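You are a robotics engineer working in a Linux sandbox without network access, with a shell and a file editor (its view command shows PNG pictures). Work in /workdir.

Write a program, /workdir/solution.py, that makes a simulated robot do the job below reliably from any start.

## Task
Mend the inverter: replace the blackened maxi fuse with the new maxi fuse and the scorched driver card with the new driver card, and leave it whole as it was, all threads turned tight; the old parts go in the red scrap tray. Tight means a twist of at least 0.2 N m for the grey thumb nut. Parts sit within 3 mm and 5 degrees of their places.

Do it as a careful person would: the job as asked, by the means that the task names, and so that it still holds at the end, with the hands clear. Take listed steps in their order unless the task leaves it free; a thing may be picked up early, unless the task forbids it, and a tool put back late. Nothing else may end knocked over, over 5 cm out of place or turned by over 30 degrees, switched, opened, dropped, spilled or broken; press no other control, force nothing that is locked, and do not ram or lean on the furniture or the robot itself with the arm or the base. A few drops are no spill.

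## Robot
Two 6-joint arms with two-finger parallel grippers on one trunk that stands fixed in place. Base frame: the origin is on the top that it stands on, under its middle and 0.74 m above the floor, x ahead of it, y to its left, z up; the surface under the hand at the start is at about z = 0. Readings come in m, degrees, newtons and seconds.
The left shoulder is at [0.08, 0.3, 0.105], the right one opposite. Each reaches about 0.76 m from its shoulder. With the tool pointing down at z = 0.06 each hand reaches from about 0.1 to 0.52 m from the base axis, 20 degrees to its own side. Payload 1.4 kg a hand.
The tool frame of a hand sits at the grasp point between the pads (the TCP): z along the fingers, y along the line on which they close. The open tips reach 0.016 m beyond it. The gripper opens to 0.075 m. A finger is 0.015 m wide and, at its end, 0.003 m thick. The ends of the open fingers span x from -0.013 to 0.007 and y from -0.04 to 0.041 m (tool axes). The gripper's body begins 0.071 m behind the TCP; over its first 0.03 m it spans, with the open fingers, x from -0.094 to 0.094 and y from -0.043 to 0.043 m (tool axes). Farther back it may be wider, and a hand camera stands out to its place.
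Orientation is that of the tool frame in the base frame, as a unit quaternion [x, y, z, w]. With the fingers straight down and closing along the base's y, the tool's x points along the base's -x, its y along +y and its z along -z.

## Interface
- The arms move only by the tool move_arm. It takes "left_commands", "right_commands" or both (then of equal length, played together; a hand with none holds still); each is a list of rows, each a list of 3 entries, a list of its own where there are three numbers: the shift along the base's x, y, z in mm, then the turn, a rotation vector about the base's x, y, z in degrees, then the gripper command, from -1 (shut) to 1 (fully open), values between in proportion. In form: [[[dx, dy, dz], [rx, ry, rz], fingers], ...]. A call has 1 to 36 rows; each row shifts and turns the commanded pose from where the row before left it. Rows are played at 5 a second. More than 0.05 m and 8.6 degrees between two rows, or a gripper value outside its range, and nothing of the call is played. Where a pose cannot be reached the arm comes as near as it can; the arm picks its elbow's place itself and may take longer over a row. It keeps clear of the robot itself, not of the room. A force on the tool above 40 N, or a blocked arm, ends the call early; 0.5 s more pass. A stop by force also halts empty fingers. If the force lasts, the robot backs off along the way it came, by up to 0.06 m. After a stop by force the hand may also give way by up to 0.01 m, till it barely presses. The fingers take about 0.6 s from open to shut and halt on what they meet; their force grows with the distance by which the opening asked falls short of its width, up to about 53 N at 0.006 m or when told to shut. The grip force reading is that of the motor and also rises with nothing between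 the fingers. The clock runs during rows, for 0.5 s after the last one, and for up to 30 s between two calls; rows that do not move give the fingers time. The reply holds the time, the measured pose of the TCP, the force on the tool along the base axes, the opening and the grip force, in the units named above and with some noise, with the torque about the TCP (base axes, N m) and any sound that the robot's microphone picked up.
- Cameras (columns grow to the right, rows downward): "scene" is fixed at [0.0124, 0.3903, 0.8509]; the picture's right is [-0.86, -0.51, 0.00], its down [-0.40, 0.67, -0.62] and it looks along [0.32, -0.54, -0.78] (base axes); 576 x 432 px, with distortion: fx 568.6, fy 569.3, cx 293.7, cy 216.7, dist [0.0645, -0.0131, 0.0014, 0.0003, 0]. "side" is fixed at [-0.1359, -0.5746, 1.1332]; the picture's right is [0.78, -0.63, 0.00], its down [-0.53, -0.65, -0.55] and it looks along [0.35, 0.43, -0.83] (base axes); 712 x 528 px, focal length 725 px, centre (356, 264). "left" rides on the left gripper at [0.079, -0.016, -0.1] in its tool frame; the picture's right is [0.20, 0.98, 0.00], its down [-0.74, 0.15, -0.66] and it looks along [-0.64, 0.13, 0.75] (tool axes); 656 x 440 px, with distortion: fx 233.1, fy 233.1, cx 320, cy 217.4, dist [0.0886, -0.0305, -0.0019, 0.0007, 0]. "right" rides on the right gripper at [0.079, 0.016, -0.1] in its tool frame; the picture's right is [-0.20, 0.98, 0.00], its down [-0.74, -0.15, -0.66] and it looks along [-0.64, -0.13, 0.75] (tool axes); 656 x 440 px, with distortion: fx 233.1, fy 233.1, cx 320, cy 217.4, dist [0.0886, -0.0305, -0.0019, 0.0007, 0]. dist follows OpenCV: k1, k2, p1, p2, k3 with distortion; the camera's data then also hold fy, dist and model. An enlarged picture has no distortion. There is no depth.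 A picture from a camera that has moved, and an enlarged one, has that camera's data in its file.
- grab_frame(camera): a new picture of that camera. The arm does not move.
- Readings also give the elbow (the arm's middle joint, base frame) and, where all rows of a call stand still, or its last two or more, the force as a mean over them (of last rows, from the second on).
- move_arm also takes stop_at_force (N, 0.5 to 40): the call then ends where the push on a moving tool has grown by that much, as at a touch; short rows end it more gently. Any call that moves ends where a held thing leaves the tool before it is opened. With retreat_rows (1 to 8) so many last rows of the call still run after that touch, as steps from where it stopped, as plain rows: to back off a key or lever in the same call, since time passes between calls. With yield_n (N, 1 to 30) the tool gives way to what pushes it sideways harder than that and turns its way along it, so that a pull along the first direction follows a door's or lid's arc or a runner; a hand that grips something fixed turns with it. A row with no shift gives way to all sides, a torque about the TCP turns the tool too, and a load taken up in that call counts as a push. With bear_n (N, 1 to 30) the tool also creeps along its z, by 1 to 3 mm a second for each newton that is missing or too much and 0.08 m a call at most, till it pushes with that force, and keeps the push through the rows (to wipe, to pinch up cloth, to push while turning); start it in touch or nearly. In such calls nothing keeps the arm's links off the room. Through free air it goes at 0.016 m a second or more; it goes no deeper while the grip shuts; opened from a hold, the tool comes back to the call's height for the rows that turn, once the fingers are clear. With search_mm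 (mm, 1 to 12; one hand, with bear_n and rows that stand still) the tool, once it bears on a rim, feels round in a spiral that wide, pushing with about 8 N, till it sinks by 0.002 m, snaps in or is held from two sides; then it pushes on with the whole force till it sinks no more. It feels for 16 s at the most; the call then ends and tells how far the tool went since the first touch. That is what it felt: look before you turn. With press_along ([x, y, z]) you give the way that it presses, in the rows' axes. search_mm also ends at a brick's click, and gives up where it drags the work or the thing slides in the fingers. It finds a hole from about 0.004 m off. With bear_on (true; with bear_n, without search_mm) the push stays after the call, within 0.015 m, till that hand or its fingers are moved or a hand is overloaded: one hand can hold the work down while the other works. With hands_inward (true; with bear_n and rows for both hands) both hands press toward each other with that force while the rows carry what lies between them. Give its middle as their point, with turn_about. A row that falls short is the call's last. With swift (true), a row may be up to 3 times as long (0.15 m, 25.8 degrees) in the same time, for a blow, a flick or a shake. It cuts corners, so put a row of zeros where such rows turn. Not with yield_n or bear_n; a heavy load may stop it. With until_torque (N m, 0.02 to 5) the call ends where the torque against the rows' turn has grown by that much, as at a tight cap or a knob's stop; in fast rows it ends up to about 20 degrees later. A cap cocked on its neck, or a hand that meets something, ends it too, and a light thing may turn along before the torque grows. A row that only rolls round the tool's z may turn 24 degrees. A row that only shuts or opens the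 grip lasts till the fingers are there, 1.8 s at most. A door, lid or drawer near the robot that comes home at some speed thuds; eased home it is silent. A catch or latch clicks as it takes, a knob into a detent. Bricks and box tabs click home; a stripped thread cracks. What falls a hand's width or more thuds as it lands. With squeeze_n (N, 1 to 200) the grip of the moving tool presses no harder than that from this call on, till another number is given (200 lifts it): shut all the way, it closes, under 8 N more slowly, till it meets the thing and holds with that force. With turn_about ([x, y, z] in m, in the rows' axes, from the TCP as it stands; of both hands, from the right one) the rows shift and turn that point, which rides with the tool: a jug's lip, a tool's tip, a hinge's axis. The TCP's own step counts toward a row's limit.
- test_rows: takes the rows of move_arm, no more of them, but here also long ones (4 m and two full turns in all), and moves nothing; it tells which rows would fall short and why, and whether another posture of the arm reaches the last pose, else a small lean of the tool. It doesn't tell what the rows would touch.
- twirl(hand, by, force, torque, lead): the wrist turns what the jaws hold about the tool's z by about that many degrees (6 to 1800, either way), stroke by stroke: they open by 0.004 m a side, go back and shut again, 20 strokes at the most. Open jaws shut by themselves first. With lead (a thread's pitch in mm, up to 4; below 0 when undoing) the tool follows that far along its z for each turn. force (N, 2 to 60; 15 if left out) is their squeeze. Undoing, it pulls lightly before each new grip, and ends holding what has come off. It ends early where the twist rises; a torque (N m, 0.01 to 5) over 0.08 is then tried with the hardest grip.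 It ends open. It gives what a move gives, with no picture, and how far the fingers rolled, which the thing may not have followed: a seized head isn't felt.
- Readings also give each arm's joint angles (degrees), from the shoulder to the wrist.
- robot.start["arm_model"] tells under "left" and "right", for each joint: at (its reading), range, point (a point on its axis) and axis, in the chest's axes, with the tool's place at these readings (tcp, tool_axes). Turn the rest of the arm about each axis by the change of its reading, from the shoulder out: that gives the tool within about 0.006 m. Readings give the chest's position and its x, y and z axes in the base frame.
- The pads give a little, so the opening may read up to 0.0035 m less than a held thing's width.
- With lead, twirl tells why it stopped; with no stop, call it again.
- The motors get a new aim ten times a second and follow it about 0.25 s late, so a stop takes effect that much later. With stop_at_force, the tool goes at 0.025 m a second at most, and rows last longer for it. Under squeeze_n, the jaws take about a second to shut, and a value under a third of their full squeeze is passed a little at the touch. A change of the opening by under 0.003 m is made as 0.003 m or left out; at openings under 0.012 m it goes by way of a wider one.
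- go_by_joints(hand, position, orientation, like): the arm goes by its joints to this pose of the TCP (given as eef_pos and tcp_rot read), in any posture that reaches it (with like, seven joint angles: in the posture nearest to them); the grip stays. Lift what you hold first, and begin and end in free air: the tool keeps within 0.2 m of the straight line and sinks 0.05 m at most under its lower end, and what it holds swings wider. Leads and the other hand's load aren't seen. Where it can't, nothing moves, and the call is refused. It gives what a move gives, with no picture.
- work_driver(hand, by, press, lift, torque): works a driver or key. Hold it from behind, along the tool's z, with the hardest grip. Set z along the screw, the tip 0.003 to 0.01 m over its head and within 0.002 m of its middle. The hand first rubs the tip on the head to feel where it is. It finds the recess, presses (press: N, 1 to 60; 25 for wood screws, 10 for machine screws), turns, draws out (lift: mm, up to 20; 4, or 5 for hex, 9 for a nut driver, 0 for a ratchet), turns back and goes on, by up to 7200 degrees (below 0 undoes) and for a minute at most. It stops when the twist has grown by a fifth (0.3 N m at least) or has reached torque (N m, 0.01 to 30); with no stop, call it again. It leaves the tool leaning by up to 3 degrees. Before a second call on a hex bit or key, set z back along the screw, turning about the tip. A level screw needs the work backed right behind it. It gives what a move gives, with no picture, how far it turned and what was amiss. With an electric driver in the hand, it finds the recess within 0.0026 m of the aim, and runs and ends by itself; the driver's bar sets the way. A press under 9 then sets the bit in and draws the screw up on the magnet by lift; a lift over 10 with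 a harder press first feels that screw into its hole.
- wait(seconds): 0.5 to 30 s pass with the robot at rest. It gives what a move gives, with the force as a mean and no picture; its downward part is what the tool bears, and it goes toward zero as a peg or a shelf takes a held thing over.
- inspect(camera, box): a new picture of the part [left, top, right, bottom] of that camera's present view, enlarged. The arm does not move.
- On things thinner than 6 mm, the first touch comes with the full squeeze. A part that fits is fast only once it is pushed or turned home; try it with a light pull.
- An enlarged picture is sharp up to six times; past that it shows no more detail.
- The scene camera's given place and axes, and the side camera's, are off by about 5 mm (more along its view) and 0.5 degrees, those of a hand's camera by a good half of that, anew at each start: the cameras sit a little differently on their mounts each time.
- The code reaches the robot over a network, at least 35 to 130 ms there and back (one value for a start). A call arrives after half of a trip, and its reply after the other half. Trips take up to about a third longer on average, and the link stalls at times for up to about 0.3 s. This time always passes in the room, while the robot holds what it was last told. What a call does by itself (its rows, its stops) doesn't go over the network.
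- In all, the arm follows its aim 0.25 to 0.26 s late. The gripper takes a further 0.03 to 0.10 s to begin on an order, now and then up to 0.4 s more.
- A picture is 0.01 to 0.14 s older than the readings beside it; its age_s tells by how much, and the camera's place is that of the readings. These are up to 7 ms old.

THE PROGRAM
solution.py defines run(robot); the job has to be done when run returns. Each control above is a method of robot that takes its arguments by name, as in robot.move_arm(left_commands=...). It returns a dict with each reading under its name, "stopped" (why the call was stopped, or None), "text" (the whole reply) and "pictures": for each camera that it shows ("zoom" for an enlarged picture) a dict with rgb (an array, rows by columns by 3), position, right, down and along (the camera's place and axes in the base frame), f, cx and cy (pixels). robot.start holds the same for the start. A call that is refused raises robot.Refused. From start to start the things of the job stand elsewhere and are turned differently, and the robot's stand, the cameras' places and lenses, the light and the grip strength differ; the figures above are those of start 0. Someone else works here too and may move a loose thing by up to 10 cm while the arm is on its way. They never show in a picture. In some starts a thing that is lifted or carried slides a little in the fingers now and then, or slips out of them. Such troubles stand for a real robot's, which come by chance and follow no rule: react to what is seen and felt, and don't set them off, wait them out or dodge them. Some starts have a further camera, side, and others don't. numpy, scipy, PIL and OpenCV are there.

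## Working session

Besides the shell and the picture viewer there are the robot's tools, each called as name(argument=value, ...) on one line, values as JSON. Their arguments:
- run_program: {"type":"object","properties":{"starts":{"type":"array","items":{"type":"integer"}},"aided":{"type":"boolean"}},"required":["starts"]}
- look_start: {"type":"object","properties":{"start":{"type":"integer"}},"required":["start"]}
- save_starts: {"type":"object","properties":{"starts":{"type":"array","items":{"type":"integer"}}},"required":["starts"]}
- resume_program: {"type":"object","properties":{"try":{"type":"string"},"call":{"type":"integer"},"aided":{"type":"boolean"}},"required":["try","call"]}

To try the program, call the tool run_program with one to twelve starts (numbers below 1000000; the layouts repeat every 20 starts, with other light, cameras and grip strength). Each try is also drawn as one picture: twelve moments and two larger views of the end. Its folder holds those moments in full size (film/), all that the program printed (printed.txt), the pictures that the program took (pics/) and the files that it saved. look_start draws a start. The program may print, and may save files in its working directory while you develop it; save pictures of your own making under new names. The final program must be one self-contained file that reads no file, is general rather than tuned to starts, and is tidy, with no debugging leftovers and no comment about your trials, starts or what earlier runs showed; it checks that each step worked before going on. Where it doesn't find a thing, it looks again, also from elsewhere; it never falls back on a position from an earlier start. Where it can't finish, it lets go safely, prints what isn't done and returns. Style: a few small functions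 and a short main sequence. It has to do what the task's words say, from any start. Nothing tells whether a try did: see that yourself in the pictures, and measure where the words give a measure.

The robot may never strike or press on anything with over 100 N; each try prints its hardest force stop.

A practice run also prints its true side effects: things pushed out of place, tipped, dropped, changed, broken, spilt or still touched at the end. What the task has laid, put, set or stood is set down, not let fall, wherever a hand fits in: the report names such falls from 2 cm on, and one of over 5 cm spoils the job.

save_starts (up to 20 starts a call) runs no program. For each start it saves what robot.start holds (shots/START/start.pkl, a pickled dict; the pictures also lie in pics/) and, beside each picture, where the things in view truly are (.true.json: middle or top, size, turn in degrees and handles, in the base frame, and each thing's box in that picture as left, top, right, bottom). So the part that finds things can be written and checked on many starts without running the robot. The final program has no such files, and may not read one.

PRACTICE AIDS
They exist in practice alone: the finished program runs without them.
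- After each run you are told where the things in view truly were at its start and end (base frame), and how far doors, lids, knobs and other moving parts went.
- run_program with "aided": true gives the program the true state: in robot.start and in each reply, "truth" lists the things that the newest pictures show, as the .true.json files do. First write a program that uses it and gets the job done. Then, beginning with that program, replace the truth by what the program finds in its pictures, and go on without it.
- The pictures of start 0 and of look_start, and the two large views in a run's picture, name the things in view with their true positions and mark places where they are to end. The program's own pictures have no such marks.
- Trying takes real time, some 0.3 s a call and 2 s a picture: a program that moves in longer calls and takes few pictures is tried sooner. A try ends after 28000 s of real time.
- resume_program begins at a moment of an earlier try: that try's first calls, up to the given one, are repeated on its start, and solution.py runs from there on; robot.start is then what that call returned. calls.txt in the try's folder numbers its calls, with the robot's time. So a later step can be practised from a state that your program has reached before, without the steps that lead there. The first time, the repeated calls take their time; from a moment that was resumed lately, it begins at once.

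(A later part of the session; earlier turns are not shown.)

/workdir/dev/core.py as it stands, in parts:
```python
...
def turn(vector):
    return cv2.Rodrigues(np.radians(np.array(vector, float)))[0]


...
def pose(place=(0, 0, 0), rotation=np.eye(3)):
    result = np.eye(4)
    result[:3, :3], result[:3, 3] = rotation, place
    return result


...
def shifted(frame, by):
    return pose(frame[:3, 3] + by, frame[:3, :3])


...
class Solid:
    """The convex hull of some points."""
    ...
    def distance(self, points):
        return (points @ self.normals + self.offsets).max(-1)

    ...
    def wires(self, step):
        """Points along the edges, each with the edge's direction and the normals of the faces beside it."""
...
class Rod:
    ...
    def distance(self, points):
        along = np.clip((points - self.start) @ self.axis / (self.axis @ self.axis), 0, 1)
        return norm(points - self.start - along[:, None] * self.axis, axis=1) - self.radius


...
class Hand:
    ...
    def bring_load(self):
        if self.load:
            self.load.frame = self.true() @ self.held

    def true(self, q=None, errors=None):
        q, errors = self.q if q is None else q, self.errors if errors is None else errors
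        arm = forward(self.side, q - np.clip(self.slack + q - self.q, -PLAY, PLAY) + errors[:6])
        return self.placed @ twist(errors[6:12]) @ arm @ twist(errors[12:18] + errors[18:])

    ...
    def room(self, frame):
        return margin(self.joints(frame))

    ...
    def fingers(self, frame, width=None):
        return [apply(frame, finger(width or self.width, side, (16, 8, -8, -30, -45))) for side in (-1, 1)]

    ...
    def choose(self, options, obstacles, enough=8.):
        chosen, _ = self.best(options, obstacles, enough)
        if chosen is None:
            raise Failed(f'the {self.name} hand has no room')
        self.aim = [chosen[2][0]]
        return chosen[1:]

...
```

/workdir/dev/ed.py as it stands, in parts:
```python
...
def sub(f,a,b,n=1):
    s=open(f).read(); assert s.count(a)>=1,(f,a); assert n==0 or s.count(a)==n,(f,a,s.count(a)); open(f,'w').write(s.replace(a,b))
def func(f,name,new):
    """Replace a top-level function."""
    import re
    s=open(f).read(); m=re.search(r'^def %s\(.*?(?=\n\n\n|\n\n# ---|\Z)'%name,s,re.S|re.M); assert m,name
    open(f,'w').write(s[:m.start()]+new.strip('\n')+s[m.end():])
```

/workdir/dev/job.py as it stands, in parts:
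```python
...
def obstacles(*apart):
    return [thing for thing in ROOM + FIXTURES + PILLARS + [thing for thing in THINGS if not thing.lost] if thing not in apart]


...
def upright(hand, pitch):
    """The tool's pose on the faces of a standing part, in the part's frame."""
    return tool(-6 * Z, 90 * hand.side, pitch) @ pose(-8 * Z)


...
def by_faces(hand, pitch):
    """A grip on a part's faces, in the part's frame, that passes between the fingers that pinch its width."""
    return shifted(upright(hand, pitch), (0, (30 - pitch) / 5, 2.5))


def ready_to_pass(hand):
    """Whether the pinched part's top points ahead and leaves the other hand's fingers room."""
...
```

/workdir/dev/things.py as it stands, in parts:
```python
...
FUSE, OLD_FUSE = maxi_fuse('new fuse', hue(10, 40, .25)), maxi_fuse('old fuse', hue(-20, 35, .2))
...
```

```bash
cd /workdir && sed -n 1,420p dev/job.py
```

```text
ROOM = [box((0, 0), (900, 900), -7), box((50, 0), (162, 382), 2), box((330, 0), (90, 300), 99),
        box((0, -770), (900, 100), 900), Solid(block(200, 200, 900, 250) + (235, 625, 0))]
FIXTURES = ([box((x, y), half, 22) for x in (-62, 177) for y, half in ((-165, (9, 19)), (-240, (5, 25)))]
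            + [box((138, 245), (35, 50), 12), box((0, 5), (63, 104), 32), box((27, 0), (22, 75), 52)]
            + [box(pin, (4, 4), 72) for pin in PINS])
PILLARS = [box(stud, (4, 4), 87) for stud in STUDS]
PARKING = {COVER: (-12, 245, 82), GUARD: (138, 245, 28)}


def obstacles(*apart):
    return [thing for thing in ROOM + FIXTURES + PILLARS + [thing for thing in THINGS if not thing.lost] if thing not in apart]


def descent(hand, frame):
    """A pose, and those on the way down to it."""
    return [frame] + [hand.eased(shifted(frame, Z * up)) for up in np.arange(SAFE - frame[2, 3], 5, -28)]

# ---------------------------------------------------------------- looking


def withdraw(hand):
    """Park an arm beside its end of the board."""
    foot = hand.placed[:3, 3]
    aside = max(0, hand.side * foot[1] + (440 if hand.side > 0 else 285))
    place = foot + (max(205 ** 2 - aside ** 2, 70 ** 2) ** .5, -hand.side * aside, 45)
    if norm(hand.place - place) > 40:
        hand.travel(tool(place, hand.bearing(place), 10))


def screens(thing, eye):
    """The blocks of other things that lie next to a thing or hide some of it."""
    points = apply(thing.frame, thing.wires[::5, :3])
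    return [apply(other.frame, solid.points) for other in THINGS if other is not thing and not other.lost
            for solid in other.body + other.trim if norm(other.place - thing.place) < 80
            or solid.hides(apply(inv(other.frame), points), apply(inv(other.frame), eye)).any()]


def see(hand, thing, spread, tries=8):
    """Look closely for a thing near the pose that it is thought to have, and correct that pose."""
    picture = hand.zoom(thing.place, (.5 * norm(thing.size) + 2.5 * max(spread[:3])) * (2 if thing in NUTS else 1))
    fingers = hand.fingers(hand.true())
    if hand.other.load is thing:
        fingers += hand.other.fingers(thing.frame @ inv(hand.other.held))
    fingers += screens(thing, picture.frame[:3, 3])
    frame, score = thing.track(picture, thing.frame, spread, fingers, tries)
    if score < .5 and tries:
        frame, score = max((frame, score), thing.track(picture, thing.frame, 2 * np.array(spread), fingers, 24), key=lambda found: found[1])
    if score > .3:
        thing.frame = frame
        if hand.load is thing:
            hand.held = inv(hand.true()) @ frame
    return score > .3


def hidden(hand, frame, place, *apart):
    """Whether something stands between a place and the camera of a hand at a pose."""
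    way = np.linspace(place + 10 * Z, (frame @ hand.mount)[:3, 3], 24)
    return any(thing.distance(way).min() < 6 for thing in (COVER, *FIXTURES[5:7]) if thing in obstacles(*apart))


def hover(hand, place, thing=None):
    """Look down on a place, with the board in view if that can be; whether the hand has room to do so."""
    toward = heading(np.array([110, np.clip(place[1], -250, 250), 0]) - place)
    least = place[2] + max(70, norm(thing.size) * .7) if thing and not hand.load else SAFE
    outward, options = turn(Z * hand.bearing(place)) @ X, []
    for yaw, height, out in itertools.product(hand.bearing(place) + np.arange(-100, 101, 20), (least, least + 30, max(least, SAFE) + 20), (0, 50)):
        frame = hand.eased(tool((*(place + out * outward)[:2], height), yaw))
        cost = abs(wrap(yaw - toward)) / 30 + height / 25 + out / 10 + 8 * hidden(hand, frame, place, thing)
        options.append((cost, 75, descent(hand, frame)))
    if hand.best(options, obstacles(hand.load), 20)[0] is None:
        return False
    withdraw(hand.other)
    if not hand.load:
        hand.opening(75)
    hand.travel(hand.choose(options, obstacles(hand.load), 20)[1][0])
    hand.locate()
    return True


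def look_at(hands, place, thing=None):
    """Hover over a place with the nearer hand, or with the other if it is hardly farther; returns the hand that does."""
    distances = [norm(place - hand.placed[:3, 3]) for hand in hands]
    for distance, hand in sorted(zip(distances, hands), key=lambda entry: entry[0]):
        if distance < min(distances) + 220 and hover(hand, place, thing):
            return hand


def fixed_pictures(robot):
    for name in ('scene', 'side'):
        if name in robot.start['pictures']:
            data = robot.grab_frame(camera=name)['pictures'][name]
            yield Picture(data, white_balance(data['rgb'], (1.015, 1, .95)))


def views(hands, near):
    """Pictures of the table: from the hands as they are, from the fixed cameras, and from the hands round a place."""
    for hand in sorted(hands, key=lambda hand: norm(hand.place - near)):
        yield hand.picture()
    for hand in hands:
        withdraw(hand)
    for picture in fixed_pictures(hands[0].robot):
        picture.frame = hands[0].base @ picture.frame
        yield picture
    for place in sorted(itertools.product((-230, -100, 30, 150), range(-360, 361, 120), [60]), key=lambda place: norm(place - near))[:10]:
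        hand = look_at(hands, np.array(place, float))
        if hand:
            yield hand.picture()


def sightings(hands, thing):
    """Places where a thing may lie: under where it was last, then wherever a patch of its colour and size shows."""
    near, area = thing.place, np.prod(np.sort(thing.size)[1:])
    if near[2] > 0:
        yield np.r_[near[:2], apply(thing.seat, thing.middle)[2] if thing.over_seat else ground(near) + thing.height]
    for picture in views(hands, near):
        places = [np.r_[rim.mean(0), thing.height + 6] for rim in patches(picture, thing.colour(picture), thing.height + 6)
                  if .2 < cv2.contourArea(rim) / area < 2.5]
        yield from sorted((place for place in places if -385 < place[0] < 225 and norm(place - near) < (280 if near[2] > 0 else 500)),
                          key=lambda place: norm(place - near))[:3]


def mistaken(thing, place):
    """Whether another nut lies at a place where a nut is looked for."""
    return thing in NUTS and any(norm((nut.place - place)[:2]) < 18 for nut in NUTS if nut is not thing and not nut.lost)


def make_out(hands, thing, place):
    """Look at a place from close by; whether the thing lies there or next to it."""
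    for _ in range(2):
        hand = look_at(hands, place, thing)
        if not hand:
            break
        picture, fingers = hand.zoom(place, .5 * norm(thing.size) + 22), hand.fingers(hand.true())
        frame, score = thing.lying(picture, place, fingers)
        if norm((place - thing.seat[:3, 3])[:2]) < 30:
            frame, score = max((frame, score), thing.track(picture, thing.seat, [8, 8, 8, 4, 4, 6], fingers, 16), key=lambda entry: entry[1])
        place, expected = apply(frame, thing.middle), place
        if score < .25 or mistaken(thing, place):
            break
        if score > .45 and norm(place - expected) < 15 + norm(thing.size) / 10:
            thing.frame, thing.lost = frame, False
            return True
    return False


def find(hand, thing):
    """Find how a thing lies, if that is not known."""
    hands, tried = (hand, hand.other), []
    for place in sightings(hands, thing) if thing.lost else ():
        if all(norm((place - other)[:2]) > 20 for other in tried) and not mistaken(thing, place):
            tried.append(place)
            if make_out(hands, thing, place) or len(tried) > 12:
                break
    if thing.lost:
        raise Failed(f'the {thing.name} is not to be seen')

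# ---------------------------------------------------------------- taking and setting down


def close_on(hand, thing, width, opening=0):
    hand.jaws(opening)
    if abs(hand.width - width + .8) > 2.5:
        raise Failed(f'the fingers have missed the {thing.name}')
    hand.load, hand.held, hand.span, thing.lost = thing, inv(hand.true()) @ thing.frame, hand.width, False


def release(hand, by=18):
    hand.load = None
    hand.jaws(hand.width + by)


def come_down(hand, grip, over=18):
    hand.glide(shifted(grip, Z * over))
    hand.settle(shifted(grip, Z * over), 1, 1.2)
    hand.glide(grip, 5)


def reach_for(hand, thing, grip, opening, unseen):
    """Bring the open fingers round a thing, after looking from close by that it is still there, unless it may go unseen."""
    hand.opening(opening)
    hand.travel(shifted(grip, 30 * Z))
    hand.locate()
    before, middle = thing.frame, thing.place
    if not (unseen or see(hand, thing, np.r_[abs(before[:3, :3].T) @ (5, 5, 2), 3, 3, 3])) or norm(thing.place - middle) > 15:
        return False
    yaw = angles(thing.frame[:3, :3] @ before[:3, :3].T)[2] * (thing not in NUTS)
    come_down(hand, pose(thing.place, turn(Z * yaw)) @ shifted(grip, -middle))
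    return True


def take(hand, thing, grips):
    """Grip a loose thing. grips(hand, thing) gives the ways to do so, as (cost, opening, poses, width)."""
    def blind(grip):
        return hidden(hand, shifted(grip, 30 * Z), thing.place, thing)

    for again in range(3):
        if hand.load is not thing:
            find(hand, thing)
            withdraw(hand.other)
            options = [(cost + 3 * blind(frames[0]), opening, frames, width) for cost, opening, frames, width in grips(hand, thing)]
            opening, (grip, *_), width = hand.choose(options, obstacles(thing), 6)
            thing.lost = True
            if reach_for(hand, thing, grip, opening, again and blind(grip)):
                close_on(hand, thing, width)
    if hand.load is not thing:
        raise Failed(f'the {thing.name} does not stay in its place')


def carry(hand, frame, over):
    """Carry the load to a height over a pose, then look where the hand is and how the load sits in it."""
    height = max(SAFE, 105 + hand.place[2] - hand.load.lowest(hand.load.frame))
    hand.travel(shifted(frame, Z * over) @ inv(hand.held), height)
    hand.locate()
    return see(hand, hand.load, [3, 3, 3, 3, 3, 3])


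def set_down(hand, frame):
    """Set the load down so that it touches what it would touch at a pose."""
    thing = hand.load
    carry(hand, frame, 16)
    target = hand.eased(frame @ inv(hand.held))
    target = shifted(target, Z * (thing.lowest(frame) - thing.lowest(target @ hand.held)))
    hand.settle(shifted(target, Z * 16), 2, 2)
    hand.glide(shifted(target, -Z * 3), 4)
    thing.frame = shifted(frame, (thing.place - apply(frame, thing.middle)) * (X + Y))
    release(hand)
    hand.rise(SAFE)

# ---------------------------------------------------------------- the nuts


def on_knob(top, yaw):
    """The tool's pose on a nut. Its lean puts the wrist right above the nut."""
    return tool(top - 5 * Z, yaw, 15) @ pose(-8 * Z)


def headings(hand, top):
    """The headings, from least to greatest, through which the hand can turn a nut."""
    def reach(sense):
        return list(itertools.takewhile(lambda yaw: hand.room(on_knob(top, yaw)) > 4, hand.bearing(top) + sense * np.arange(0, 130, 2)))[-1]
    return reach(-1), reach(1)


def stroke(hand, top, start, end, grip=on_knob(0 * Z, 0)):
    return [hand.joints(pose(top, turn(Z * yaw)) @ grip) for yaw in np.linspace(start, end, int(abs(end - start) / 21) + 2)[1:]]


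def nearest(hands, place):
    hand = min(hands, key=lambda hand: norm(place - hand.placed[:3, 3]))
    withdraw(hand.other)
    return hand


def comes_free(hand):
    """Pull lightly, and again till what the fingers hold either comes along or holds back."""
    start = hand.true()
    for force in (5, 6, 7, 8, 9):
        hand.push(force * Z)
        risen, pull = hand.place[2] - start[2, 3], -hand.force[2]
        if risen > 11 or pull > (5.5 if risen < 3 else 10):
            break
    free = risen > 6 and pull < 9 and hand.squeeze > 8
    hand.let_up()
    if risen > 3 and not free:
        hand.glide(start, 3)
    return free


def free_spot(hand, nut):
    reserved = [box(PARKING[thing], thing.size[:2] / 2 + 25, 60) for thing in PARKING]
    options = []
    for x, y in itertools.product((118, 150, 90, -92), range(-364, 365, 28)):
        top = np.array((x, y, 25.))
        if min(thing.distance(top) for thing in obstacles(nut, *ROOM) + reserved) > 30:
            options.append((norm(top - (118, nut.seat[1, 3], 25)) / 25, 46, [on_knob(top, hand.bearing(top))], top))
    return hand.choose(options, obstacles(nut, *ROOM[:2]), 12)[-1]


def round_nut(hand, top, yaw):
    """Bring the open fingers round a nut that is on its stud."""
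    hand.opening(58)
    hand.travel(on_knob(top + 40 * Z, hand.bearing(top)))
    hand.locate()
    hand.swing(on_knob(top + 24 * Z, yaw))
    hand.locate()
    come_down(hand, on_knob(top, yaw), 24)
    hand.settle(on_knob(top, yaw), 1.8, 2.5)


def wind_back(hand, top, yaw):
    """Take the fingers round a nut to a new heading, wide open and a little raised so that they catch on nothing."""
    hand.jaws(58)
    now = hand.bearing(top) + wrap(heading(hand.true()[:3, 1]) - 90 - hand.bearing(top))
    hand.follow(stroke(hand, top + 4 * Z, now, yaw), swift=True)
    if norm(hand.place - on_knob(top, yaw)[:3, 3]) > 18:
        raise Failed('a finger has caught on a nut')
    hand.settle(on_knob(top, yaw), 1.8, 2.5)


def grip_knob(hand, nut, opening):
    hand.jaws(opening)
    if not 24 < hand.width < 28:
        nut.lost = True
        raise Failed('the fingers have missed a nut')


def unscrew(hand, nut):
    """Turn a nut off its stud, and keep hold of it."""
    top = np.r_[nut.seat[:2, 3], min(nut.frame[2, 3], 103.5)]
    first, last = headings(hand, top)
    round_nut(hand, top, first)
    for _ in range(20):
        grip_knob(hand, nut, 21)
        top[2] = min(top[2] + (last - first) / 360, 103.5)
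        hand.follow(stroke(hand, top, first, last), swift=True)
        nut.frame = pose(top)
        if top[2] > 102 and comes_free(hand):
            nut.frame = hand.true() @ inv(on_knob(0 * Z, 0))
            close_on(hand, nut, 25.8, 20)
            hand.rise(SAFE)
            return
        wind_back(hand, top, first)
    raise Failed('a nut does not come off')


def take_off(hands, nut):
    hand = nearest(hands, nut.seat[:3, 3])
    find(hand, nut)
    if nut.over_seat and not hand.load:
        unscrew(hand, nut)
    if nut.place[2] > 40:
        take(hand, nut, by_knob)
        spot = free_spot(hand, nut)
        set_down(hand, pose(spot, turn(Z * hand.bearing(spot))))


def by_knob(hand, nut):
    top = nut.frame[:3, 3]
    for turned in range(-90, 91, 15):
        grip = on_knob(top, hand.bearing(top) + turned)
        yield abs(turned) / 30, 44, descent(hand, grip), 25.8


def start_thread(hand, nut):
    """Put the held nut on its stud and turn it till the thread holds it."""
    top = nut.seat[:3, 3] + 7 * Z
    first, last = headings(hand, top)
    hand.held = inv(hand.true()) @ pose(nut.frame[:3, 3], (hand.true() @ inv(on_knob(0 * Z, 0)))[:3, :3])
    carry(hand, pose(top, turn(Z * hand.bearing(top))), 20)
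    grip = shifted(on_knob(0 * Z, 0), -(on_knob(0 * Z, 0) @ hand.held)[:3, 3])
    for offset in ((0, 0, 0), (0, 0, 0), (2, 0, 0), (-2, 0, 0), (0, 2, 0), (0, -2, 0)):
        hand.rise(top[2] + 15)
        above = pose(top + offset + 8 * Z, turn(Z * last)) @ grip
        hand.swing(shifted(above, 6 * Z))
        hand.locate()
        hand.glide(above, 4)
        hand.settle(above, .6, 1)
        hand.glide(shifted(above, -9 * Z), 2)
        hand.push(-4 * Z)
        hand.follow(stroke(hand, top + offset, last, first, grip), -4 * Z)
        hand.let_up()
        if not comes_free(hand):
            hand.load, nut.frame = None, pose(top - Z)
            return
    raise Failed('a nut does not take its thread')


def nip_up(hand, nut, top, yaw):
    """Turn a nut on by small steps, with the hardest grip; whether it is tight."""
    grip_knob(hand, nut, 20)
    for step in range(10):
        hand.follow(stroke(hand, top, yaw - 2.5 * step, yaw - 2.5 * (step + 1)))
        show(hand, f'twist {hand.torque[2]:.2f}')
        if step > 2 and not .2 < hand.torque[2] < .62:
            break
    tight = hand.torque[2] > .38
    hand.let_up()
    hand.jaws(44)
    return tight


def tighten(hand, nut):
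    """Run a nut down with a grip that slips once it seats, and then turn it tight."""
    top, seats = np.r_[nut.seat[:2, 3], nut.frame[2, 3]], False
    first, last = headings(hand, top)
    if hand.place[2] > top[2] + 20:
        round_nut(hand, top, last)
    else:
        wind_back(hand, top, last)
    for _ in range(24):
        if seats and nip_up(hand, nut, top, last):
            hand.rise(SAFE)
            return
        grip_knob(hand, nut, 23)
        top[2] = max(top[2] - (last - first) / 360, nut.seat[2, 3])
        hand.follow(stroke(hand, top, last - 10 * seats, first), swift=True)
        show(hand, f'twist {hand.torque[2]:.2f}')
        nut.frame, seats = pose(top), hand.torque[2] > .17 or top[2] == nut.seat[2, 3]
        wind_back(hand, top, last)
    raise Failed('a nut does not come tight')


def screw_on(hands, nut):
    hand = nearest(hands, nut.seat[:3, 3])
    if hand.load or nut.lost or not nut.over_seat:
        take(hand, nut, by_knob)
        if not nut.over_seat or comes_free(hand):
            start_thread(hand, nut)
        release(hand, 19)
    tighten(hand, nut)
    if nut.frame[2, 3] > nut.seat[2, 3] + 2:
        unscrew(hand, nut)
        raise Failed('a nut has jammed before it was down')

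# ---------------------------------------------------------------- the cover and the guard


def by_handle(hand, thing):
    """Ways to grip the cover or the guard, so that it reaches both its seat and its parking place."""
```

```bash
cd /workdir && sed -n 421,800p dev/job.py; cat dev/dbg.py
```

```text
    width, depth = (16, 0) if thing is COVER else (13.5, 7.5)
    for yaw, pitch in itertools.product((-90, 90), range(0, 41, 5)):
        grip = tool(Z * depth, yaw, pitch)
        frames = [thing.frame, thing.seat, shifted(thing.seat, Z * 68), pose(PARKING[thing]), pose(PARKING[thing] + 60 * Z)]
        yield abs(pitch - 12) / 10, width + 20, [frame @ grip for frame in frames], width


def lift(hand, thing):
    if hand.load is not thing:
        take(hand, thing, by_handle)
        hand.locate()
        see(hand, thing, [2, 2, 2, 1, 1, 1], 2)
        hand.glide(shifted(hand.true(), Z * (68 if thing is COVER else 45)), 5)


def lift_off(hand, thing):
    lift(hand, thing)
    set_down(hand, pose(PARKING[thing]))


def put_back(hand, thing):
    lift(hand, thing)
    carry(hand, thing.seat, 66 if thing is COVER else 22)
    hand.settle(shifted(thing.seat, Z * (66 if thing is COVER else 22)) @ inv(hand.held), 1, .7)
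    for offset in ((0, 0, 0), (0, 0, 0), (2, 0, 0), (-2, 0, 0), (0, 2, 0), (0, -2, 0)):
        hand.glide(shifted(thing.seat, Z * 13) @ inv(hand.held), 5)
        hand.locate()
        see(hand, thing, [2, 2, 2, 1, 1, 1], 2)
        target = shifted(thing.seat, offset) @ inv(hand.held)
        hand.settle(shifted(target, Z * 13), .5, .5)
        hand.glide(shifted(target, -2 * Z), 2)
        hand.push(-5 * Z)
        show(hand, f'on {untwist(inv(thing.seat) @ thing.frame)}')
        if thing.frame[2, 3] < thing.seat[2, 3] + 2.5:
            hand.let_up()
            release(hand)
            hand.rise(SAFE + 10)
            return
    raise Failed(f'the {thing.name} does not go on')

# ---------------------------------------------------------------- the old parts


def upright(hand, pitch):
    """The tool's pose on the faces of a standing part, in the part's frame."""
    return tool(-6 * Z, 90 * hand.side, pitch) @ pose(-8 * Z)


def from_own_side(hand, grip, opening):
    """Bring the open fingers round something in the chassis, keeping to the hand's own side of it."""
    hand.opening(opening)
    hand.travel(tool((grip[0, 3], grip[1, 3] - 70 * hand.side, SAFE), 90 * hand.side, 8))
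    hand.locate()
    hand.glide(shifted(grip, Z * (SAFE - 15 - grip[2, 3])))
    hand.locate()
    come_down(hand, grip, 32)
    hand.settle(grip, 1.2, 2)


def hold_down(hand, keep_off):
    """Grip the stud on the hand's own side, and press the chassis against the board and its stops."""
    stud = np.array((-51, -86 * hand.side, 73))
    holds = [(abs(pitch - 45) / 10, 26, [tool(stud, 90 * hand.side, pitch) @ pose(-8 * Z)]) for pitch in range(25, 61, 5)]
    opening, (grip,) = hand.choose(holds, obstacles(*PILLARS) + keep_off, 25)
    from_own_side(hand, grip, opening)
    hand.jaws(0)
    if not 2 < hand.width < 12:
        raise Failed('the fingers have missed the stud')


def pull_out(hand, part):
    """Pull a part from its socket while the other hand holds the chassis."""
    holder, opening = hand.other, part.size[0] + 15
    grip = part.seat @ upright(hand, 12 if part is OLD_FUSE else 40)
    way = Z + (apply(grip, -TOOL) - grip[:3, 3]) / norm(TOOL)
    way, links = way / way[2], hand.joints(grip)
    sprung = hand.true(links + hand.strain(links, 23 * way))
    withdraw(hand)
    hold_down(holder, hand.solids(grip, opening) + hand.solids(sprung, opening))
    from_own_side(hand, grip, opening)
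    close_on(hand, part, part.size[0] - .4)
    holder.push(np.array((0, 17 * holder.side, -20)))
    for force in range(19, 36, 4):
        hand.push(force * way)
        if part.frame[2, 3] > part.seat[2, 3] + 12 and abs(hand.force[2]) < 10:
            break
    else:
        hand.relax()
        release(hand)
        part.frame = part.seat
    holder.relax()
    holder.jaws(26)
    hand.rise(105)
    holder.glide(holder.true() @ pose(-40 * Z))
    withdraw(holder)
    if not hand.load:
        raise Failed(f'the {part.name} does not come out')


def tray_places(hand):
    """Ways to lay the load in the tray; the cheapest leave it lying low, beside what is there already."""
    part = hand.load
    for along, turned, pitch, lean in itertools.product((-26, 26), range(-90, 91, 30), (10, 30, 50), (0, -30, 30)):
        spot = apply(TRAY.frame, along * X)
        frame = hand.eased(tool((*spot[:2], 45), hand.bearing(spot) + turned, pitch) @ pose(rotation=turn(X * lean))) @ hand.held
        frame = shifted(frame, np.r_[(spot - apply(frame, part.middle))[:2], 12 - part.lowest(frame)])
        taken = any(norm((other.place - spot)[:2]) < 25 for other in (OLD_FUSE, OLD_CARD) if other is not part)
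        grip = frame @ inv(hand.held)
        yield apply(frame, part.middle)[2] / 3 + abs(turned) / 90 + 5 * taken, hand.width + 18, descent(hand, grip), frame


def discard(hand):
    part = hand.load
    TRAY.lost = TRAY.lost or not (hover(hand, TRAY.place) and see(hand, TRAY, [6, 6, 3, 1, 1, 6]))
    find(hand, TRAY)
    withdraw(hand.other)
    walls = [Solid(apply(TRAY.frame, block(*half, 0, -25) + side * np.array(middle)))
             for half, middle in (((3, 45), (63, 0, 0)), ((65, 3), (0, 43, 0))) for side in (-1, 1)]
    set_down(hand, hand.choose(tray_places(hand), obstacles(TRAY, OLD_FUSE, OLD_CARD) + walls)[-1])
    part.frame = part.laid((*part.place[:2], 12 + part.height), 0, part.tilts[0])
    hover(hand, TRAY.place + 50 * Z)
    picture = hand.zoom(TRAY.place, 85)
    floor = apply(TRAY.frame, np.stack(np.broadcast_arrays(np.arange(-58, 59)[:, None], np.arange(-38, 39), -12), -1))
    covered = sample(np.float32(~TRAY.colour(picture)), picture.project(floor))[norm(floor - part.place, axis=2) < 45].sum()
    show(hand, f'covered {covered:.0f}')
    if covered < .35 * part.size[1] * part.size[2]:
        raise Failed(f'the {part.name} is not in the tray')


def scrap(hand, part):
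    if part.seated:
        pull_out(hand, part)
    discard(hand)

# ---------------------------------------------------------------- the new parts


def pinches(hand, part, lie=None):
    """Ways to pinch a lying part. The cheapest take its width and leave its top ahead and free, as it is handed over."""
    lie, width = part.frame if lie is None else lie, part.size[1]

    def way(spot, sunk, yaw, pitch):
        return descent(hand, tool(apply(lie, spot) - sunk * Z, heading(lie[:3, 2]) + yaw, pitch) @ pose((-3.5, 0, -16)))

    spots, length, sunk = ((17, 12, 6), 33.5, 3.5) if part is FUSE else ((7,), 9, 1)
    for yaw, (rank, down), pitch in itertools.product((0, 180), enumerate(spots), (35, 26, 15, 0, -12, -22)):
        cost, frames = (35 - pitch) / 15 if yaw == rank == 0 and pitch > 20 else 2 + abs(pitch) / 50, way(-down * Z, 3.5, yaw, pitch)
        for play in (14, 9):
            yield cost + rank / 2 + (14 - play) / 8, width + play, frames, width - .4
    for yaw, aside, pitch in itertools.product((90, -90, 70, -70, 110, -110), (-8.3, 8.3), (20, 0, -15, -30)):
        yield 4 + abs(abs(yaw) - 90) / 10 + abs(pitch) / 50, length + 14, way((0, aside, -length / 2), sunk, yaw, pitch), length


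def by_faces(hand, pitch):
    """A grip on a part's faces, in the part's frame, that passes between the fingers that pinch its width."""
    return shifted(upright(hand, pitch), (0, (30 - pitch) / 5, 2.5))


def ready_to_pass(hand):
    """Whether the pinched part's top points ahead and leaves the other hand's fingers room."""
    part = hand.load
    if part is FUSE and hand.held[2, 0] > 0:
        hand.held = hand.held @ pose(rotation=turn(Z * 180))
        hand.bring_load()
    grip = part.frame @ by_faces(hand.other, 12)
    edges = np.vstack([Solid(points).wires(2)[:, :3] for points in hand.fingers(grip, part.size[0] + 11)])
    return hand.held[0, 2] < -.75 and min(Solid(points).distance(edges).min() for points in hand.fingers(hand.true())) > 0


def better_places(hand, taker, part):
    """Ways for a hand to lay the part down; the cheapest let the taker pinch it the right way."""
    good, tilt = 0, min(part.tilts + [-tilt for tilt in part.tilts], key=lambda tilt: abs(np.sin(np.radians(tilt)) + part.frame[2, 0]))
    for x, y in sorted(itertools.product(range(-110, 141, 25), range(-210, 181, 30)), key=norm):
        spot = apply(hand.base, (220 + x, y - 160, 0))
        spot[2] = ground(spot) + part.height
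        if good < 12 and abs(spot[0] + 122) > 35 and min(thing.distance(spot) for thing in obstacles(part, *ROOM)) > 38:
            for turned in range(-105, 106, 15):
                lie = part.laid(spot, taker.bearing(spot) + turned + 180 * (tilt < 0), tilt)
                frames = descent(hand, shifted(lie @ inv(hand.held), 3 * Z))
                if min(map(hand.room, frames)) > 3 and hand.clearance(frames[0], hand.width + 18, obstacles(part)) > 0:
                    merit = taker.best(itertools.islice(pinches(taker, part, lie), 0, 4, 2), obstacles(part), 6)[1]
                    good += merit > 4
                    cramped = max(0, 210 - norm((spot - taker.placed[:3, 3])[:2])) / 25
                    yield norm([x, y]) / 100 + abs(turned) / 100 + cramped - max(merit, -3), hand.width + 18, frames, lie


def pick_up(hand, part):
    """Pinch a part as it is handed over; if it lies badly for that, either hand first lays it elsewhere."""
    def merit(hand):
        return hand.best(pinches(hand, part), obstacles(part), 6)[1]

    for _ in range(4):
        find(hand, part)
        holder = hand.other if hand.other.load else hand
        if not holder.load and merit(hand) < 0:
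            withdraw(hand)
            holder = max(hand, hand.other, key=merit)
        take(holder, part, pinches)
        holder.glide(shifted(holder.true(), 30 * Z), 6)
        if holder is hand and ready_to_pass(hand):
            return
        set_down(holder, holder.choose(better_places(holder, hand, part), obstacles(part), 7)[-1])
    raise Failed(f'the {part.name} cannot be taken the right way')


def hand_over(giver, taker):
    """Pass a part from a pinch by its width to a grip by its faces."""
    part = giver.load
    giver.travel(giver.base @ tool((175, -50, 120), 100, 30 + np.degrees(np.arcsin(giver.held[2, 2]))))
    see(giver, part, [3, 1, 3, 1, 6, 1], 4)
    opening = part.size[0] + 18
    options = [(abs(pitch - 12) / 10, opening, [part.frame @ shifted(by_faces(taker, pitch), back * Z) for back in (0, 60)], pitch)
               for pitch in range(12, 37, 6)]
    grip = by_faces(taker, taker.choose(options, obstacles(part))[-1])
    taker.opening(opening)
    taker.travel(part.frame @ shifted(grip, 60 * Z), 170)
    for back, spread, tries in ((60, 10, 30), (26, 4, 10), (16, 2, 4), (0, 2, 4)):
        taker.glide(part.frame @ shifted(grip, back * Z), max(4, back / 4))
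        if not see(taker, part, [spread] * 3 + [spread / 5] * 3, tries):
            raise Failed(f'the {part.name} is not seen in the other hand')
        if back < 20:
            taker.settle(part.frame @ shifted(grip, back * Z), 1, 1.5)
    close_on(taker, part, part.size[0] - .4)
    release(giver)
    giver.glide(giver.true() @ pose(-50 * Z))
    withdraw(giver)
    see(taker, part, [3, 4, 4, 4, 3, 3], 24)


def over_socket(hand, part, offset):
    """Bring the held part's tip onto the mouth of its socket."""
    socket = SOCKETS[part]
    depth = socket.seat[2, 3] - part.lowest(part.seat)
    hand.glide(shifted(part.seat, Z * (depth + 7)) @ inv(hand.held), 5)
    socket.frame = socket.seat
    see(hand, socket, [2, 2, .4, .3, .3, 1], 0)
    target = shifted(socket.frame @ inv(socket.seat) @ part.seat, offset) @ inv(hand.held)
    hand.settle(shifted(target, Z * (depth + 7)), .5, .8)
    hand.glide(shifted(target, Z * depth), 2)


def press_in(hand, part):
    """Press the held part down, harder and harder while it sinks into its socket; whether it has snapped in."""
    for force in (6, 11, 16, 21, 26, 30):
        hand.push(-force * Z)
        show(hand, f'in {untwist(inv(part.seat) @ part.frame)} {truth(hand.robot, part.name[4:])}')
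        snapped = 'snap' in hand.reply['text']
        if snapped or force > 6 and part.lowest(part.frame) > SOCKETS[part].frame[2, 3] - 2.5:
            break
    if snapped:
        hand.push(-20 * Z)
    hand.let_up()
    return snapped


def plug(hand, part):
    """Push the held part home in its socket, and try it with a light pull."""
    carry(hand, part.seat, 30)
    for x, y in ((0, 1.2), (-1, 1.2), (0, 2.4), (0, 0), (1, 1.2), (-1, 2.4), (-1, 0), (0, 3.6), (0, -1.2), (-2, 1.2)):
        over_socket(hand, part, (x, y, 0))
        show(hand, f'at {untwist(inv(SOCKETS[part].frame @ inv(SOCKETS[part].seat) @ part.seat) @ part.frame)} {truth(hand.robot, part.name[4:])}')
        snapped = press_in(hand, part)
        see(hand, part, [2, 2, 2, 2, 1, 1])
        ray, sunk = apply(part.frame, -30 * Z) - (hand.true() @ hand.mount)[:3, 3], SOCKETS[part].frame[2, 3] - part.lowest(part.frame)
        if abs(sunk) < 3 and not snapped:
            hand.held = inv(hand.true()) @ shifted(part.frame, ray * sunk / ray[2])
        elif not comes_free(hand):
            if not snapped:
                press_in(hand, part)
            release(hand, 10)
            part.frame = part.seat
            hand.rise(SAFE)
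            return
    raise Failed(f'the {part.name} does not go in')


def fit_new(left, right, part):
    if left.load is not part or abs(left.held[1, 0]) < .8:
        pick_up(right, part)
        hand_over(right, left)
    plug(left, part)

# ---------------------------------------------------------------- the start


def get_ready(hands):
    """Find the board, and calibrate each hand's camera and joints on it."""
    board, count = max(map(find_board, fixed_pictures(hands[0].robot)), key=lambda found: found[1])
    if count < 80:
        raise Failed('the board is not to be seen')
    for hand in hands:
        hand.placed = inv(board) @ hand.foot
    for hand, y in zip(hands, (260, -470)):
        for x, yaw in ((-20, 0), (30, 30), (-50, -30), (60, -30)):
            hand.travel(tool((x, y, 135), yaw))
            if hand.calibrate():
                break
        hand.opening(75)
        for x, yaw in ((0, 10), (40, 30), (60, -20)):
            hand.swing(tool((x, -240 * hand.side, 150), yaw * hand.side))
            hand.balance()
            if hand.locate():
                break
        else:
            raise Failed(f'the {hand.name} camera does not show the board')


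def survey(hand):
    for thing in (TRAY, FUSE, CARD):
        find(hand, thing)


def recover(hand):
    """Bring a hand back into free air after a step has failed."""
    hand.relax()
    if not hand.load and hand.squeeze > 5:
        hand.jaws(hand.width + 14)
    hand.rise(SAFE)


def attempt(hands, step, *arguments):
    """Do a step, and again from where things stand if it fails; whether it worked."""
    for _ in range(6):
        try:
            step(*arguments)
            return True
        except Failed as trouble:
            print(f'Trouble: {trouble}.')
            for hand in sorted(hands, key=lambda hand: -hand.place[2]):
                with contextlib.suppress(Failed):
                    recover(hand)
    return False


def plan(left, right):
    for thing in (TRAY, FUSE, CARD):
        thing.frame, thing.lost = pose((-60, -220, -99)), True
    return [('find the board', get_ready, (left, right)),
            ('look round', survey, right),
            *[('take a nut off', take_off, (left, right), nut) for nut in NUTS],
            ('take the cover off', lift_off, left, COVER),
            ('take the guard off', lift_off, left, GUARD),
            ('scrap the old fuse', scrap, left, OLD_FUSE),
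            ('fit the new fuse', fit_new, left, right, FUSE),
            ('scrap the old card', scrap, right, OLD_CARD),
            ('fit the new card', fit_new, left, right, CARD),
            ('put the guard back', put_back, left, GUARD),
            ('put the cover back', put_back, left, COVER),
            *[('screw a nut on', screw_on, (left, right), nut) for nut in NUTS]]


def spare_places(hand):
    """Ways to lay the load, as it is held, on a free part of the table."""
    thing = hand.load
    for x, y, turned in itertools.product(range(-260, 170, 40), range(-440, 441, 40), (-90, 0, 90)):
        spot = np.array((x, y, 30.))
        frame = tool(spot, hand.bearing(spot) + turned, 15) @ hand.held
        frame = shifted(frame, Z * (ground(spot) - thing.lowest(frame)))
        if min(other.distance(apply(frame, thing.middle)) for other in obstacles(thing, *ROOM)) > norm(thing.size) / 2:
            yield norm(spot - hand.place) / 100, hand.width + 18, descent(hand, frame @ inv(hand.held)), frame


def finish(hand):
    """Lay down what a hand still holds, and park it."""
    with contextlib.suppress(Failed):
        if hand.load:
            set_down(hand, hand.choose(spare_places(hand), obstacles(hand.load))[-1])
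        withdraw(hand)


def run(robot):
    left, right = Hand(robot, 'left'), Hand(robot, 'right')
    left.other, right.other = right, left
    steps = plan(left, right)
    while steps and attempt((left, right), *steps[0][1:]):
        steps.pop(0)
    finish(left)
    finish(right)
    print('Not done: ' + ', '.join(step[0] for step in steps) + '.' if steps else 'The inverter is mended.')

# ---- development only
import pickle, time, builtins, traceback, glob
np.set_printoptions(precision=1, suppress=True, linewidth=220)
LOG = []; HANDS = {}; MARKS = {}; JOB = {}; DEPTH = [0]
TRACE = open('trace.txt', 'w', buffering=1)
def print(*a, **k):
    builtins.print(*a, file=TRACE, **k)
    if str(a[0]).startswith('Trouble'): builtins.print(JOB.get('step'), LOG[-1]['n'], *a)
def say(*a): builtins.print(*a); print(*a)
class Spy:
    def __init__(s, robot):
        s._r = robot; s.start = robot.start; s.Refused = robot.Refused; s.n = 0; s.tag = ''; s.last = robot.start
    def __getattr__(s, name):
        def call(**kw):
            try: r = getattr(s._r, name)(**kw)
            except s.Refused as ex: s.n += 1; print(s.n, 'REFUSED', name, str(ex)[:200]); raise
            s.n += 1
            if 'time' in r: s.last = r
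            e = {k: v for k, v in r.items() if k != 'pictures'}
            e['pics'] = {c: dict(p, rgb=cv2.imencode('.png', p['rgb'])[1].tobytes()) for c, p in r.get('pictures', {}).items()}
            e.update(call=name, kw=kw, n=s.n, tag=s.tag, hands={k: dict(true=h.true(), mount=h.mount, q=h.q, width=h.width, command=h.command, band=h.band, gains=h.gains) for k, h in HANDS.items()})
            x = [l for l in r.get('text', '').split('\n') if l and not l.startswith(('time', 'left_', 'right_', 'chest', 'stops so far', 'hardest')) and 'allow a turn' not in l]
            if x and name not in ('grab_frame', 'inspect'): print(s.n, '!!', name, ' | '.join(x)[:260])
            LOG.append(e)
            return r
        return call
def show(h, note='', target=None):
    T = h.true(); s = f'{h.robot.n} {note} {h.name[0]} p{T[:3,3]}'
    if target is not None: s += f' e{(T[:3,3]-target[:3,3])}{angles(T[:3,:3]@target[:3,:3].T)}'
    print(s, 'F', h.force, 'lag', h.command - h.q, 'w %.1f' % h.width, h.squeeze)
def thing(robot, name): return [t for t in robot.last.get('truth', []) if name in t['name']]
def truth(robot, name):
    name = {'fuse': 'new maxi', 'card': 'new driver'}.get(name, name)
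    return [np.round(1000 * np.array(t.get('centre', t.get('top'))) - JOB['origin'], 1).tolist() + [t['yaw'], t.get('tilt')] for t in thing(robot, name)]
def traced(cls, name, after):
    f = getattr(cls, name)
    def g(s, *a, **k):
        DEPTH[0] += 1
        try: r = f(s, *a, **k)
        finally: DEPTH[0] -= 1
        after(s, r, *a, **k); return r
    setattr(cls, name, g)
traced(Hand, '__init__', lambda h, r, *a: HANDS.update({h.name: h}))
traced(Hand, 'locate', lambda h, r: print(h.robot.n, 'fix', h.name[0], h.count, h.surprise))
traced(Hand, 'calibrate', lambda h, r: print(h.robot.n, 'cal', r, h.cal.round(2).tolist()))
traced(Hand, 'settle', lambda h, r, f, *a, **k: show(h, f'settle {r}', h.eased(f)))
traced(Hand, 'glide', lambda h, r, f, *a, **k: DEPTH[0] or show(h, 'glide', h.eased(f)))
traced(Hand, 'travel', lambda h, r, f, *a, **k: show(h, 'travel', h.eased(f)))
traced(Hand, 'push', lambda h, r, f, *a, **k: show(h, f'push {np.array(f)}'))
traced(Hand, 'jaws', lambda h, r, w: show(h, f'jaws {w:.0f}'))
traced(Hand, 'best', lambda h, r, *a, **k: setattr(h, 'gap', (r[1] + r[0][0], r[0][0]) if r[0] else (0, 0)))
traced(Hand, 'choose', lambda h, r, *a, **k: print('chose gap %.1f cost %.1f' % h.gap, r[0], 'yaw %.0f pitch %.0f' % (heading(r[1][0][:3, 1]) - 90, np.degrees(np.arcsin(-r[1][0][2, 0]))), r[1][0][:3, 3], r[2:] if len(r) > 2 and np.ndim(r[2]) < 2 else ''))
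def _seen(t, r, picture, f, *a, **k):
    if DEPTH[0]: return
    LOG[-1]['seen'] = ((THINGS + list(SOCKETS.values())).index(t), r[0], picture.frame, r[1], f); f = f if np.ndim(f) == 2 else pose(f)
    print(LOG[-1]['n'], 'seen', t.name, '%.2f' % r[1], untwist(r[0]), 'change', apply(r[0], t.middle) - apply(f, t.middle), angles(r[0][:3, :3] @ f[:3, :3].T))
traced(Thing, 'track', _seen); traced(Thing, 'lying', _seen)
def state():
    ix = lambda t: None if t is None else THINGS.index(t)
    return pickle.dumps(({k: {a: (ix(b) if a == 'load' else b) for a, b in h.__dict__.items() if a not in ('robot', 'lens', 'reply', 'other')} for k, h in HANDS.items()},
                         [{a: b for a, b in t.__dict__.items() if a in ('frame', 'lost')} for t in THINGS], JOB))
def mark(robot, label=''):
    MARKS[robot.n] = state(); print('==== mark', robot.n, label, 't=%.0f' % robot.last['time'])
def marked(name):
    f = globals()[name]
    def g(h, *a):
        JOB['time'] = h.robot.last['time']; mark(h.robot, name); return f(h, *a)
    globals()[name] = g
for _n in ('plug', 'hand_over', 'discard', 'start_thread', 'tighten'): marked(_n)
def dump(robot):
    MARKS[robot.n] = state(); pickle.dump(LOG, open('log.pkl', 'wb')); pickle.dump(MARKS, open('marks.pkl', 'wb'))
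def load_state(robot):
    """Find the mark that matches the resumed moment."""
    t = robot.start['time']; qs = {k: Hand(robot, k).q for k in ('left', 'right')}; found = []
    for d in sorted(glob.glob('/workdir/runs/*/marks.pkl'), reverse=True):
        for n, blob in pickle.load(open(d, 'rb')).items():
            try: hs, ths, job = pickle.loads(blob)
            except ValueError: continue
            if len(hs) == 2 and 'step' in job and job['step'] is not None and 'q' in hs['left']:
                found.append((max(abs(h['q'] - qs[k]).max() for k, h in hs.items()) + abs(job.get('time', 0) - t) / 20, d, n, hs, ths, job))
    miss, d, n, hs, ths, job = min(found, key=lambda f: f[0])
    say('resumed', d[14:], n, 'miss %.2f' % miss, 'time', t, job['time']); return n, hs, ths, job
def resume(robot):
    n, hs, ths, job = load_state(robot); robot.n = n; JOB.update(job)
    for k in hs:
        h = Hand.__new__(Hand); h.aim, h.barred, h.gains = [], [], np.ones(3); h.__dict__.update(hs[k]); h.robot = robot; HANDS[k] = h
        h.load = None if h.load is None else THINGS[h.load]
        h.lens = Picture(robot._r.grab_frame(camera=k)['pictures'][k]); robot.n += 1; h.read(robot.start)
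    HANDS['left'].other, HANDS['right'].other = HANDS['right'], HANDS['left']
    return ths
def develop(robot, last=99, extra=None):
    robot = Spy(robot)
    try:
        if robot.start['time'] > 1:
            robot.start = dict(robot.start); pics = {}
            for c in ('left', 'right', 'scene'): pics[c] = robot._r.grab_frame(camera=c)['pictures'][c]
            robot.start['pictures'] = pics
            ths = resume(robot); robot.n += 3; L, R = HANDS['left'], HANDS['right']; steps = plan(L, R)
            for t, d in zip(THINGS, ths): t.frame = d['frame']; t.lost = d.get('lost', False)
            if 'v' not in JOB: JOB['step'] += 1; JOB['v'] = 2
        else:
            L, R = Hand(robot, 'left'), Hand(robot, 'right'); L.other, R.other = R, L; steps = plan(L, R); JOB['step'] = 0; JOB['v'] = 2
        for k in range(JOB['step'], min(last, len(steps))):
            JOB['step'] = k; JOB['time'] = robot.last['time']; mark(robot, f'step {k} {steps[k][0]}')
            if not attempt((L, R), *steps[k][1:]): raise Failed('gave up')
            JOB['step'] = k + 1; o = inv(L.base)[:3, 3]; JOB['origin'] = np.array([np.round((o[0] - 25) / 50) * 50 + 25, np.round(o[1] / 50) * 50, 0])
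        JOB['time'] = robot.last['time']; mark(robot, 'end')
        if extra: extra(robot, L, R)
        elif last > 50: finish(L); finish(R)
        say('done', robot.n, robot.last['time'], 'cpu %.0f' % time.process_time())
    except Exception as ex:
        print(traceback.format_exc()); say('FAILED step', JOB.get('step'), 'call', robot.n, repr(ex)[:200])
    finally: JOB['time'] = robot.last['time']; dump(robot)
```

```bash
cd /workdir && export PYTHONPATH=$PYTHONPATH:/workdir/dev && cat dev/sim.py | head -40 && cat dev/ed.py && python3 - <<'E'
from ed import *
func(J,'by_faces','''def by_faces(giver):
    """Grips on the faces of a pinched part, in the part's frame, each with its gap to the fingers that pinch it."""
    part, pinching = giver.load, [Solid(points) for points in giver.fingers(giver.true())]
    for pitch, aside in itertools.product(range(12, 37, 6), (0, -1.5, -3)):
        grip = shifted(upright(giver.other, pitch), (0, (30 - pitch) / 5 + aside, 2.5))
        edges = np.vstack([Solid(points).wires(2)[:, :3] for points in giver.fingers(part.frame @ grip, part.size[0] + 18)])
        yield grip, pitch, min(solid.distance(edges).min() for solid in pinching)
''')
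func(J,'ready_to_pass','''def ready_to_pass(hand):
    """Whether the pinched part's top points ahead and leaves the other hand's fingers room."""
    if hand.load is FUSE and hand.held[2, 0] > 0:
        hand.held = hand.held @ pose(rotation=turn(Z * 180))
        hand.bring_load()
    return hand.held[0, 2] < -.75 and any(gap > 1.5 for *_, gap in by_faces(hand))
''')
sub(J,'''    options = [(abs(pitch - 12) / 10, opening, [part.frame @ shifted(by_faces(taker, pitch), back * Z) for back in (0, 60)], pitch)
               for pitch in range(12, 37, 6)]
    grip = by_faces(taker, taker.choose(options, obstacles(part))[-1])
''','''    options = [(pitch / 12 - min(gap, 5), opening, [part.frame @ shifted(grip, back * Z) for back in (0, 60)], grip)
               for grip, pitch, gap in by_faces(giver)]
    grip = taker.choose(options, obstacles(part))[-1]
''')
E
./mk.sh dev/core.py dev/things.py dev/job.py dev/dbg.py dev/r.py; python3 dev/lint.py solution.py; ls runs | grep 030
```

```text
from off import *
exec(open('/workdir/dev/things.py').read()); exec(open('/workdir/dev/job.py').read())
class Fake:
    def __init__(s,i): s.start=shot(i)[0]
STANDS={0:(325,0),1:(325,-50),2:(325,100),3:(325,250),5:(325,50),8:(275,100),19:(275,0)}
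ORIGIN={0:0,12:0,13:0,1:1,2:2,4:2,6:2,9:2,3:3,5:5,7:5,10:5,11:5,15:5,16:5,17:5,18:5,8:8,14:8,19:19}
def hands(i):
    r=Fake(i); L,R=Hand(r,'left'),Hand(r,'right'); L.other,R.other=R,L
    for h in (L,R): h.placed=pose((*(-np.array(STANDS[ORIGIN[i]])),0))@h.foot
    return L,R
def restore(run,n):
    """Hands and things as they were at a mark."""
    hs,ths,job=pickle.loads(pickle.load(open(glob.glob(f'/workdir/runs/{run}*')[0]+'/marks.pkl','rb'))[n]); H={}
    for k in hs:
        h=Hand.__new__(Hand); h.aim,h.barred=[],[]; h.__dict__.update(hs[k]); h.load=None if h.load is None else THINGS[h.load]; H[k]=h
    H['left'].other,H['right'].other=H['right'],H['left']
    for t,d in zip(THINGS,ths): t.frame=d['frame']; t.lost=d.get('lost',False)
    return H['left'],H['right']
C,T,J='/workdir/dev/core.py','/workdir/dev/things.py','/workdir/dev/job.py'
def sub(f,a,b,n=1):
    s=open(f).read(); assert s.count(a)>=1,(f,a); assert n==0 or s.count(a)==n,(f,a,s.count(a)); open(f,'w').write(s.replace(a,b))
def func(f,name,new):
    """Replace a top-level function."""
    import re
    s=open(f).read(); m=re.search(r'^def %s\(.*?(?=\n\n\n|\n\n# ---|\Z)'%name,s,re.S|re.M); assert m,name
    open(f,'w').write(s[:m.start()]+new.strip('\n')+s[m.end():])
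unused ['run']
030_start40
030_start41
030_start44
030_start45
030_start46
030_start47
030_start51
030_start52
030_start53
030_start54
030_start55
030_start56
```

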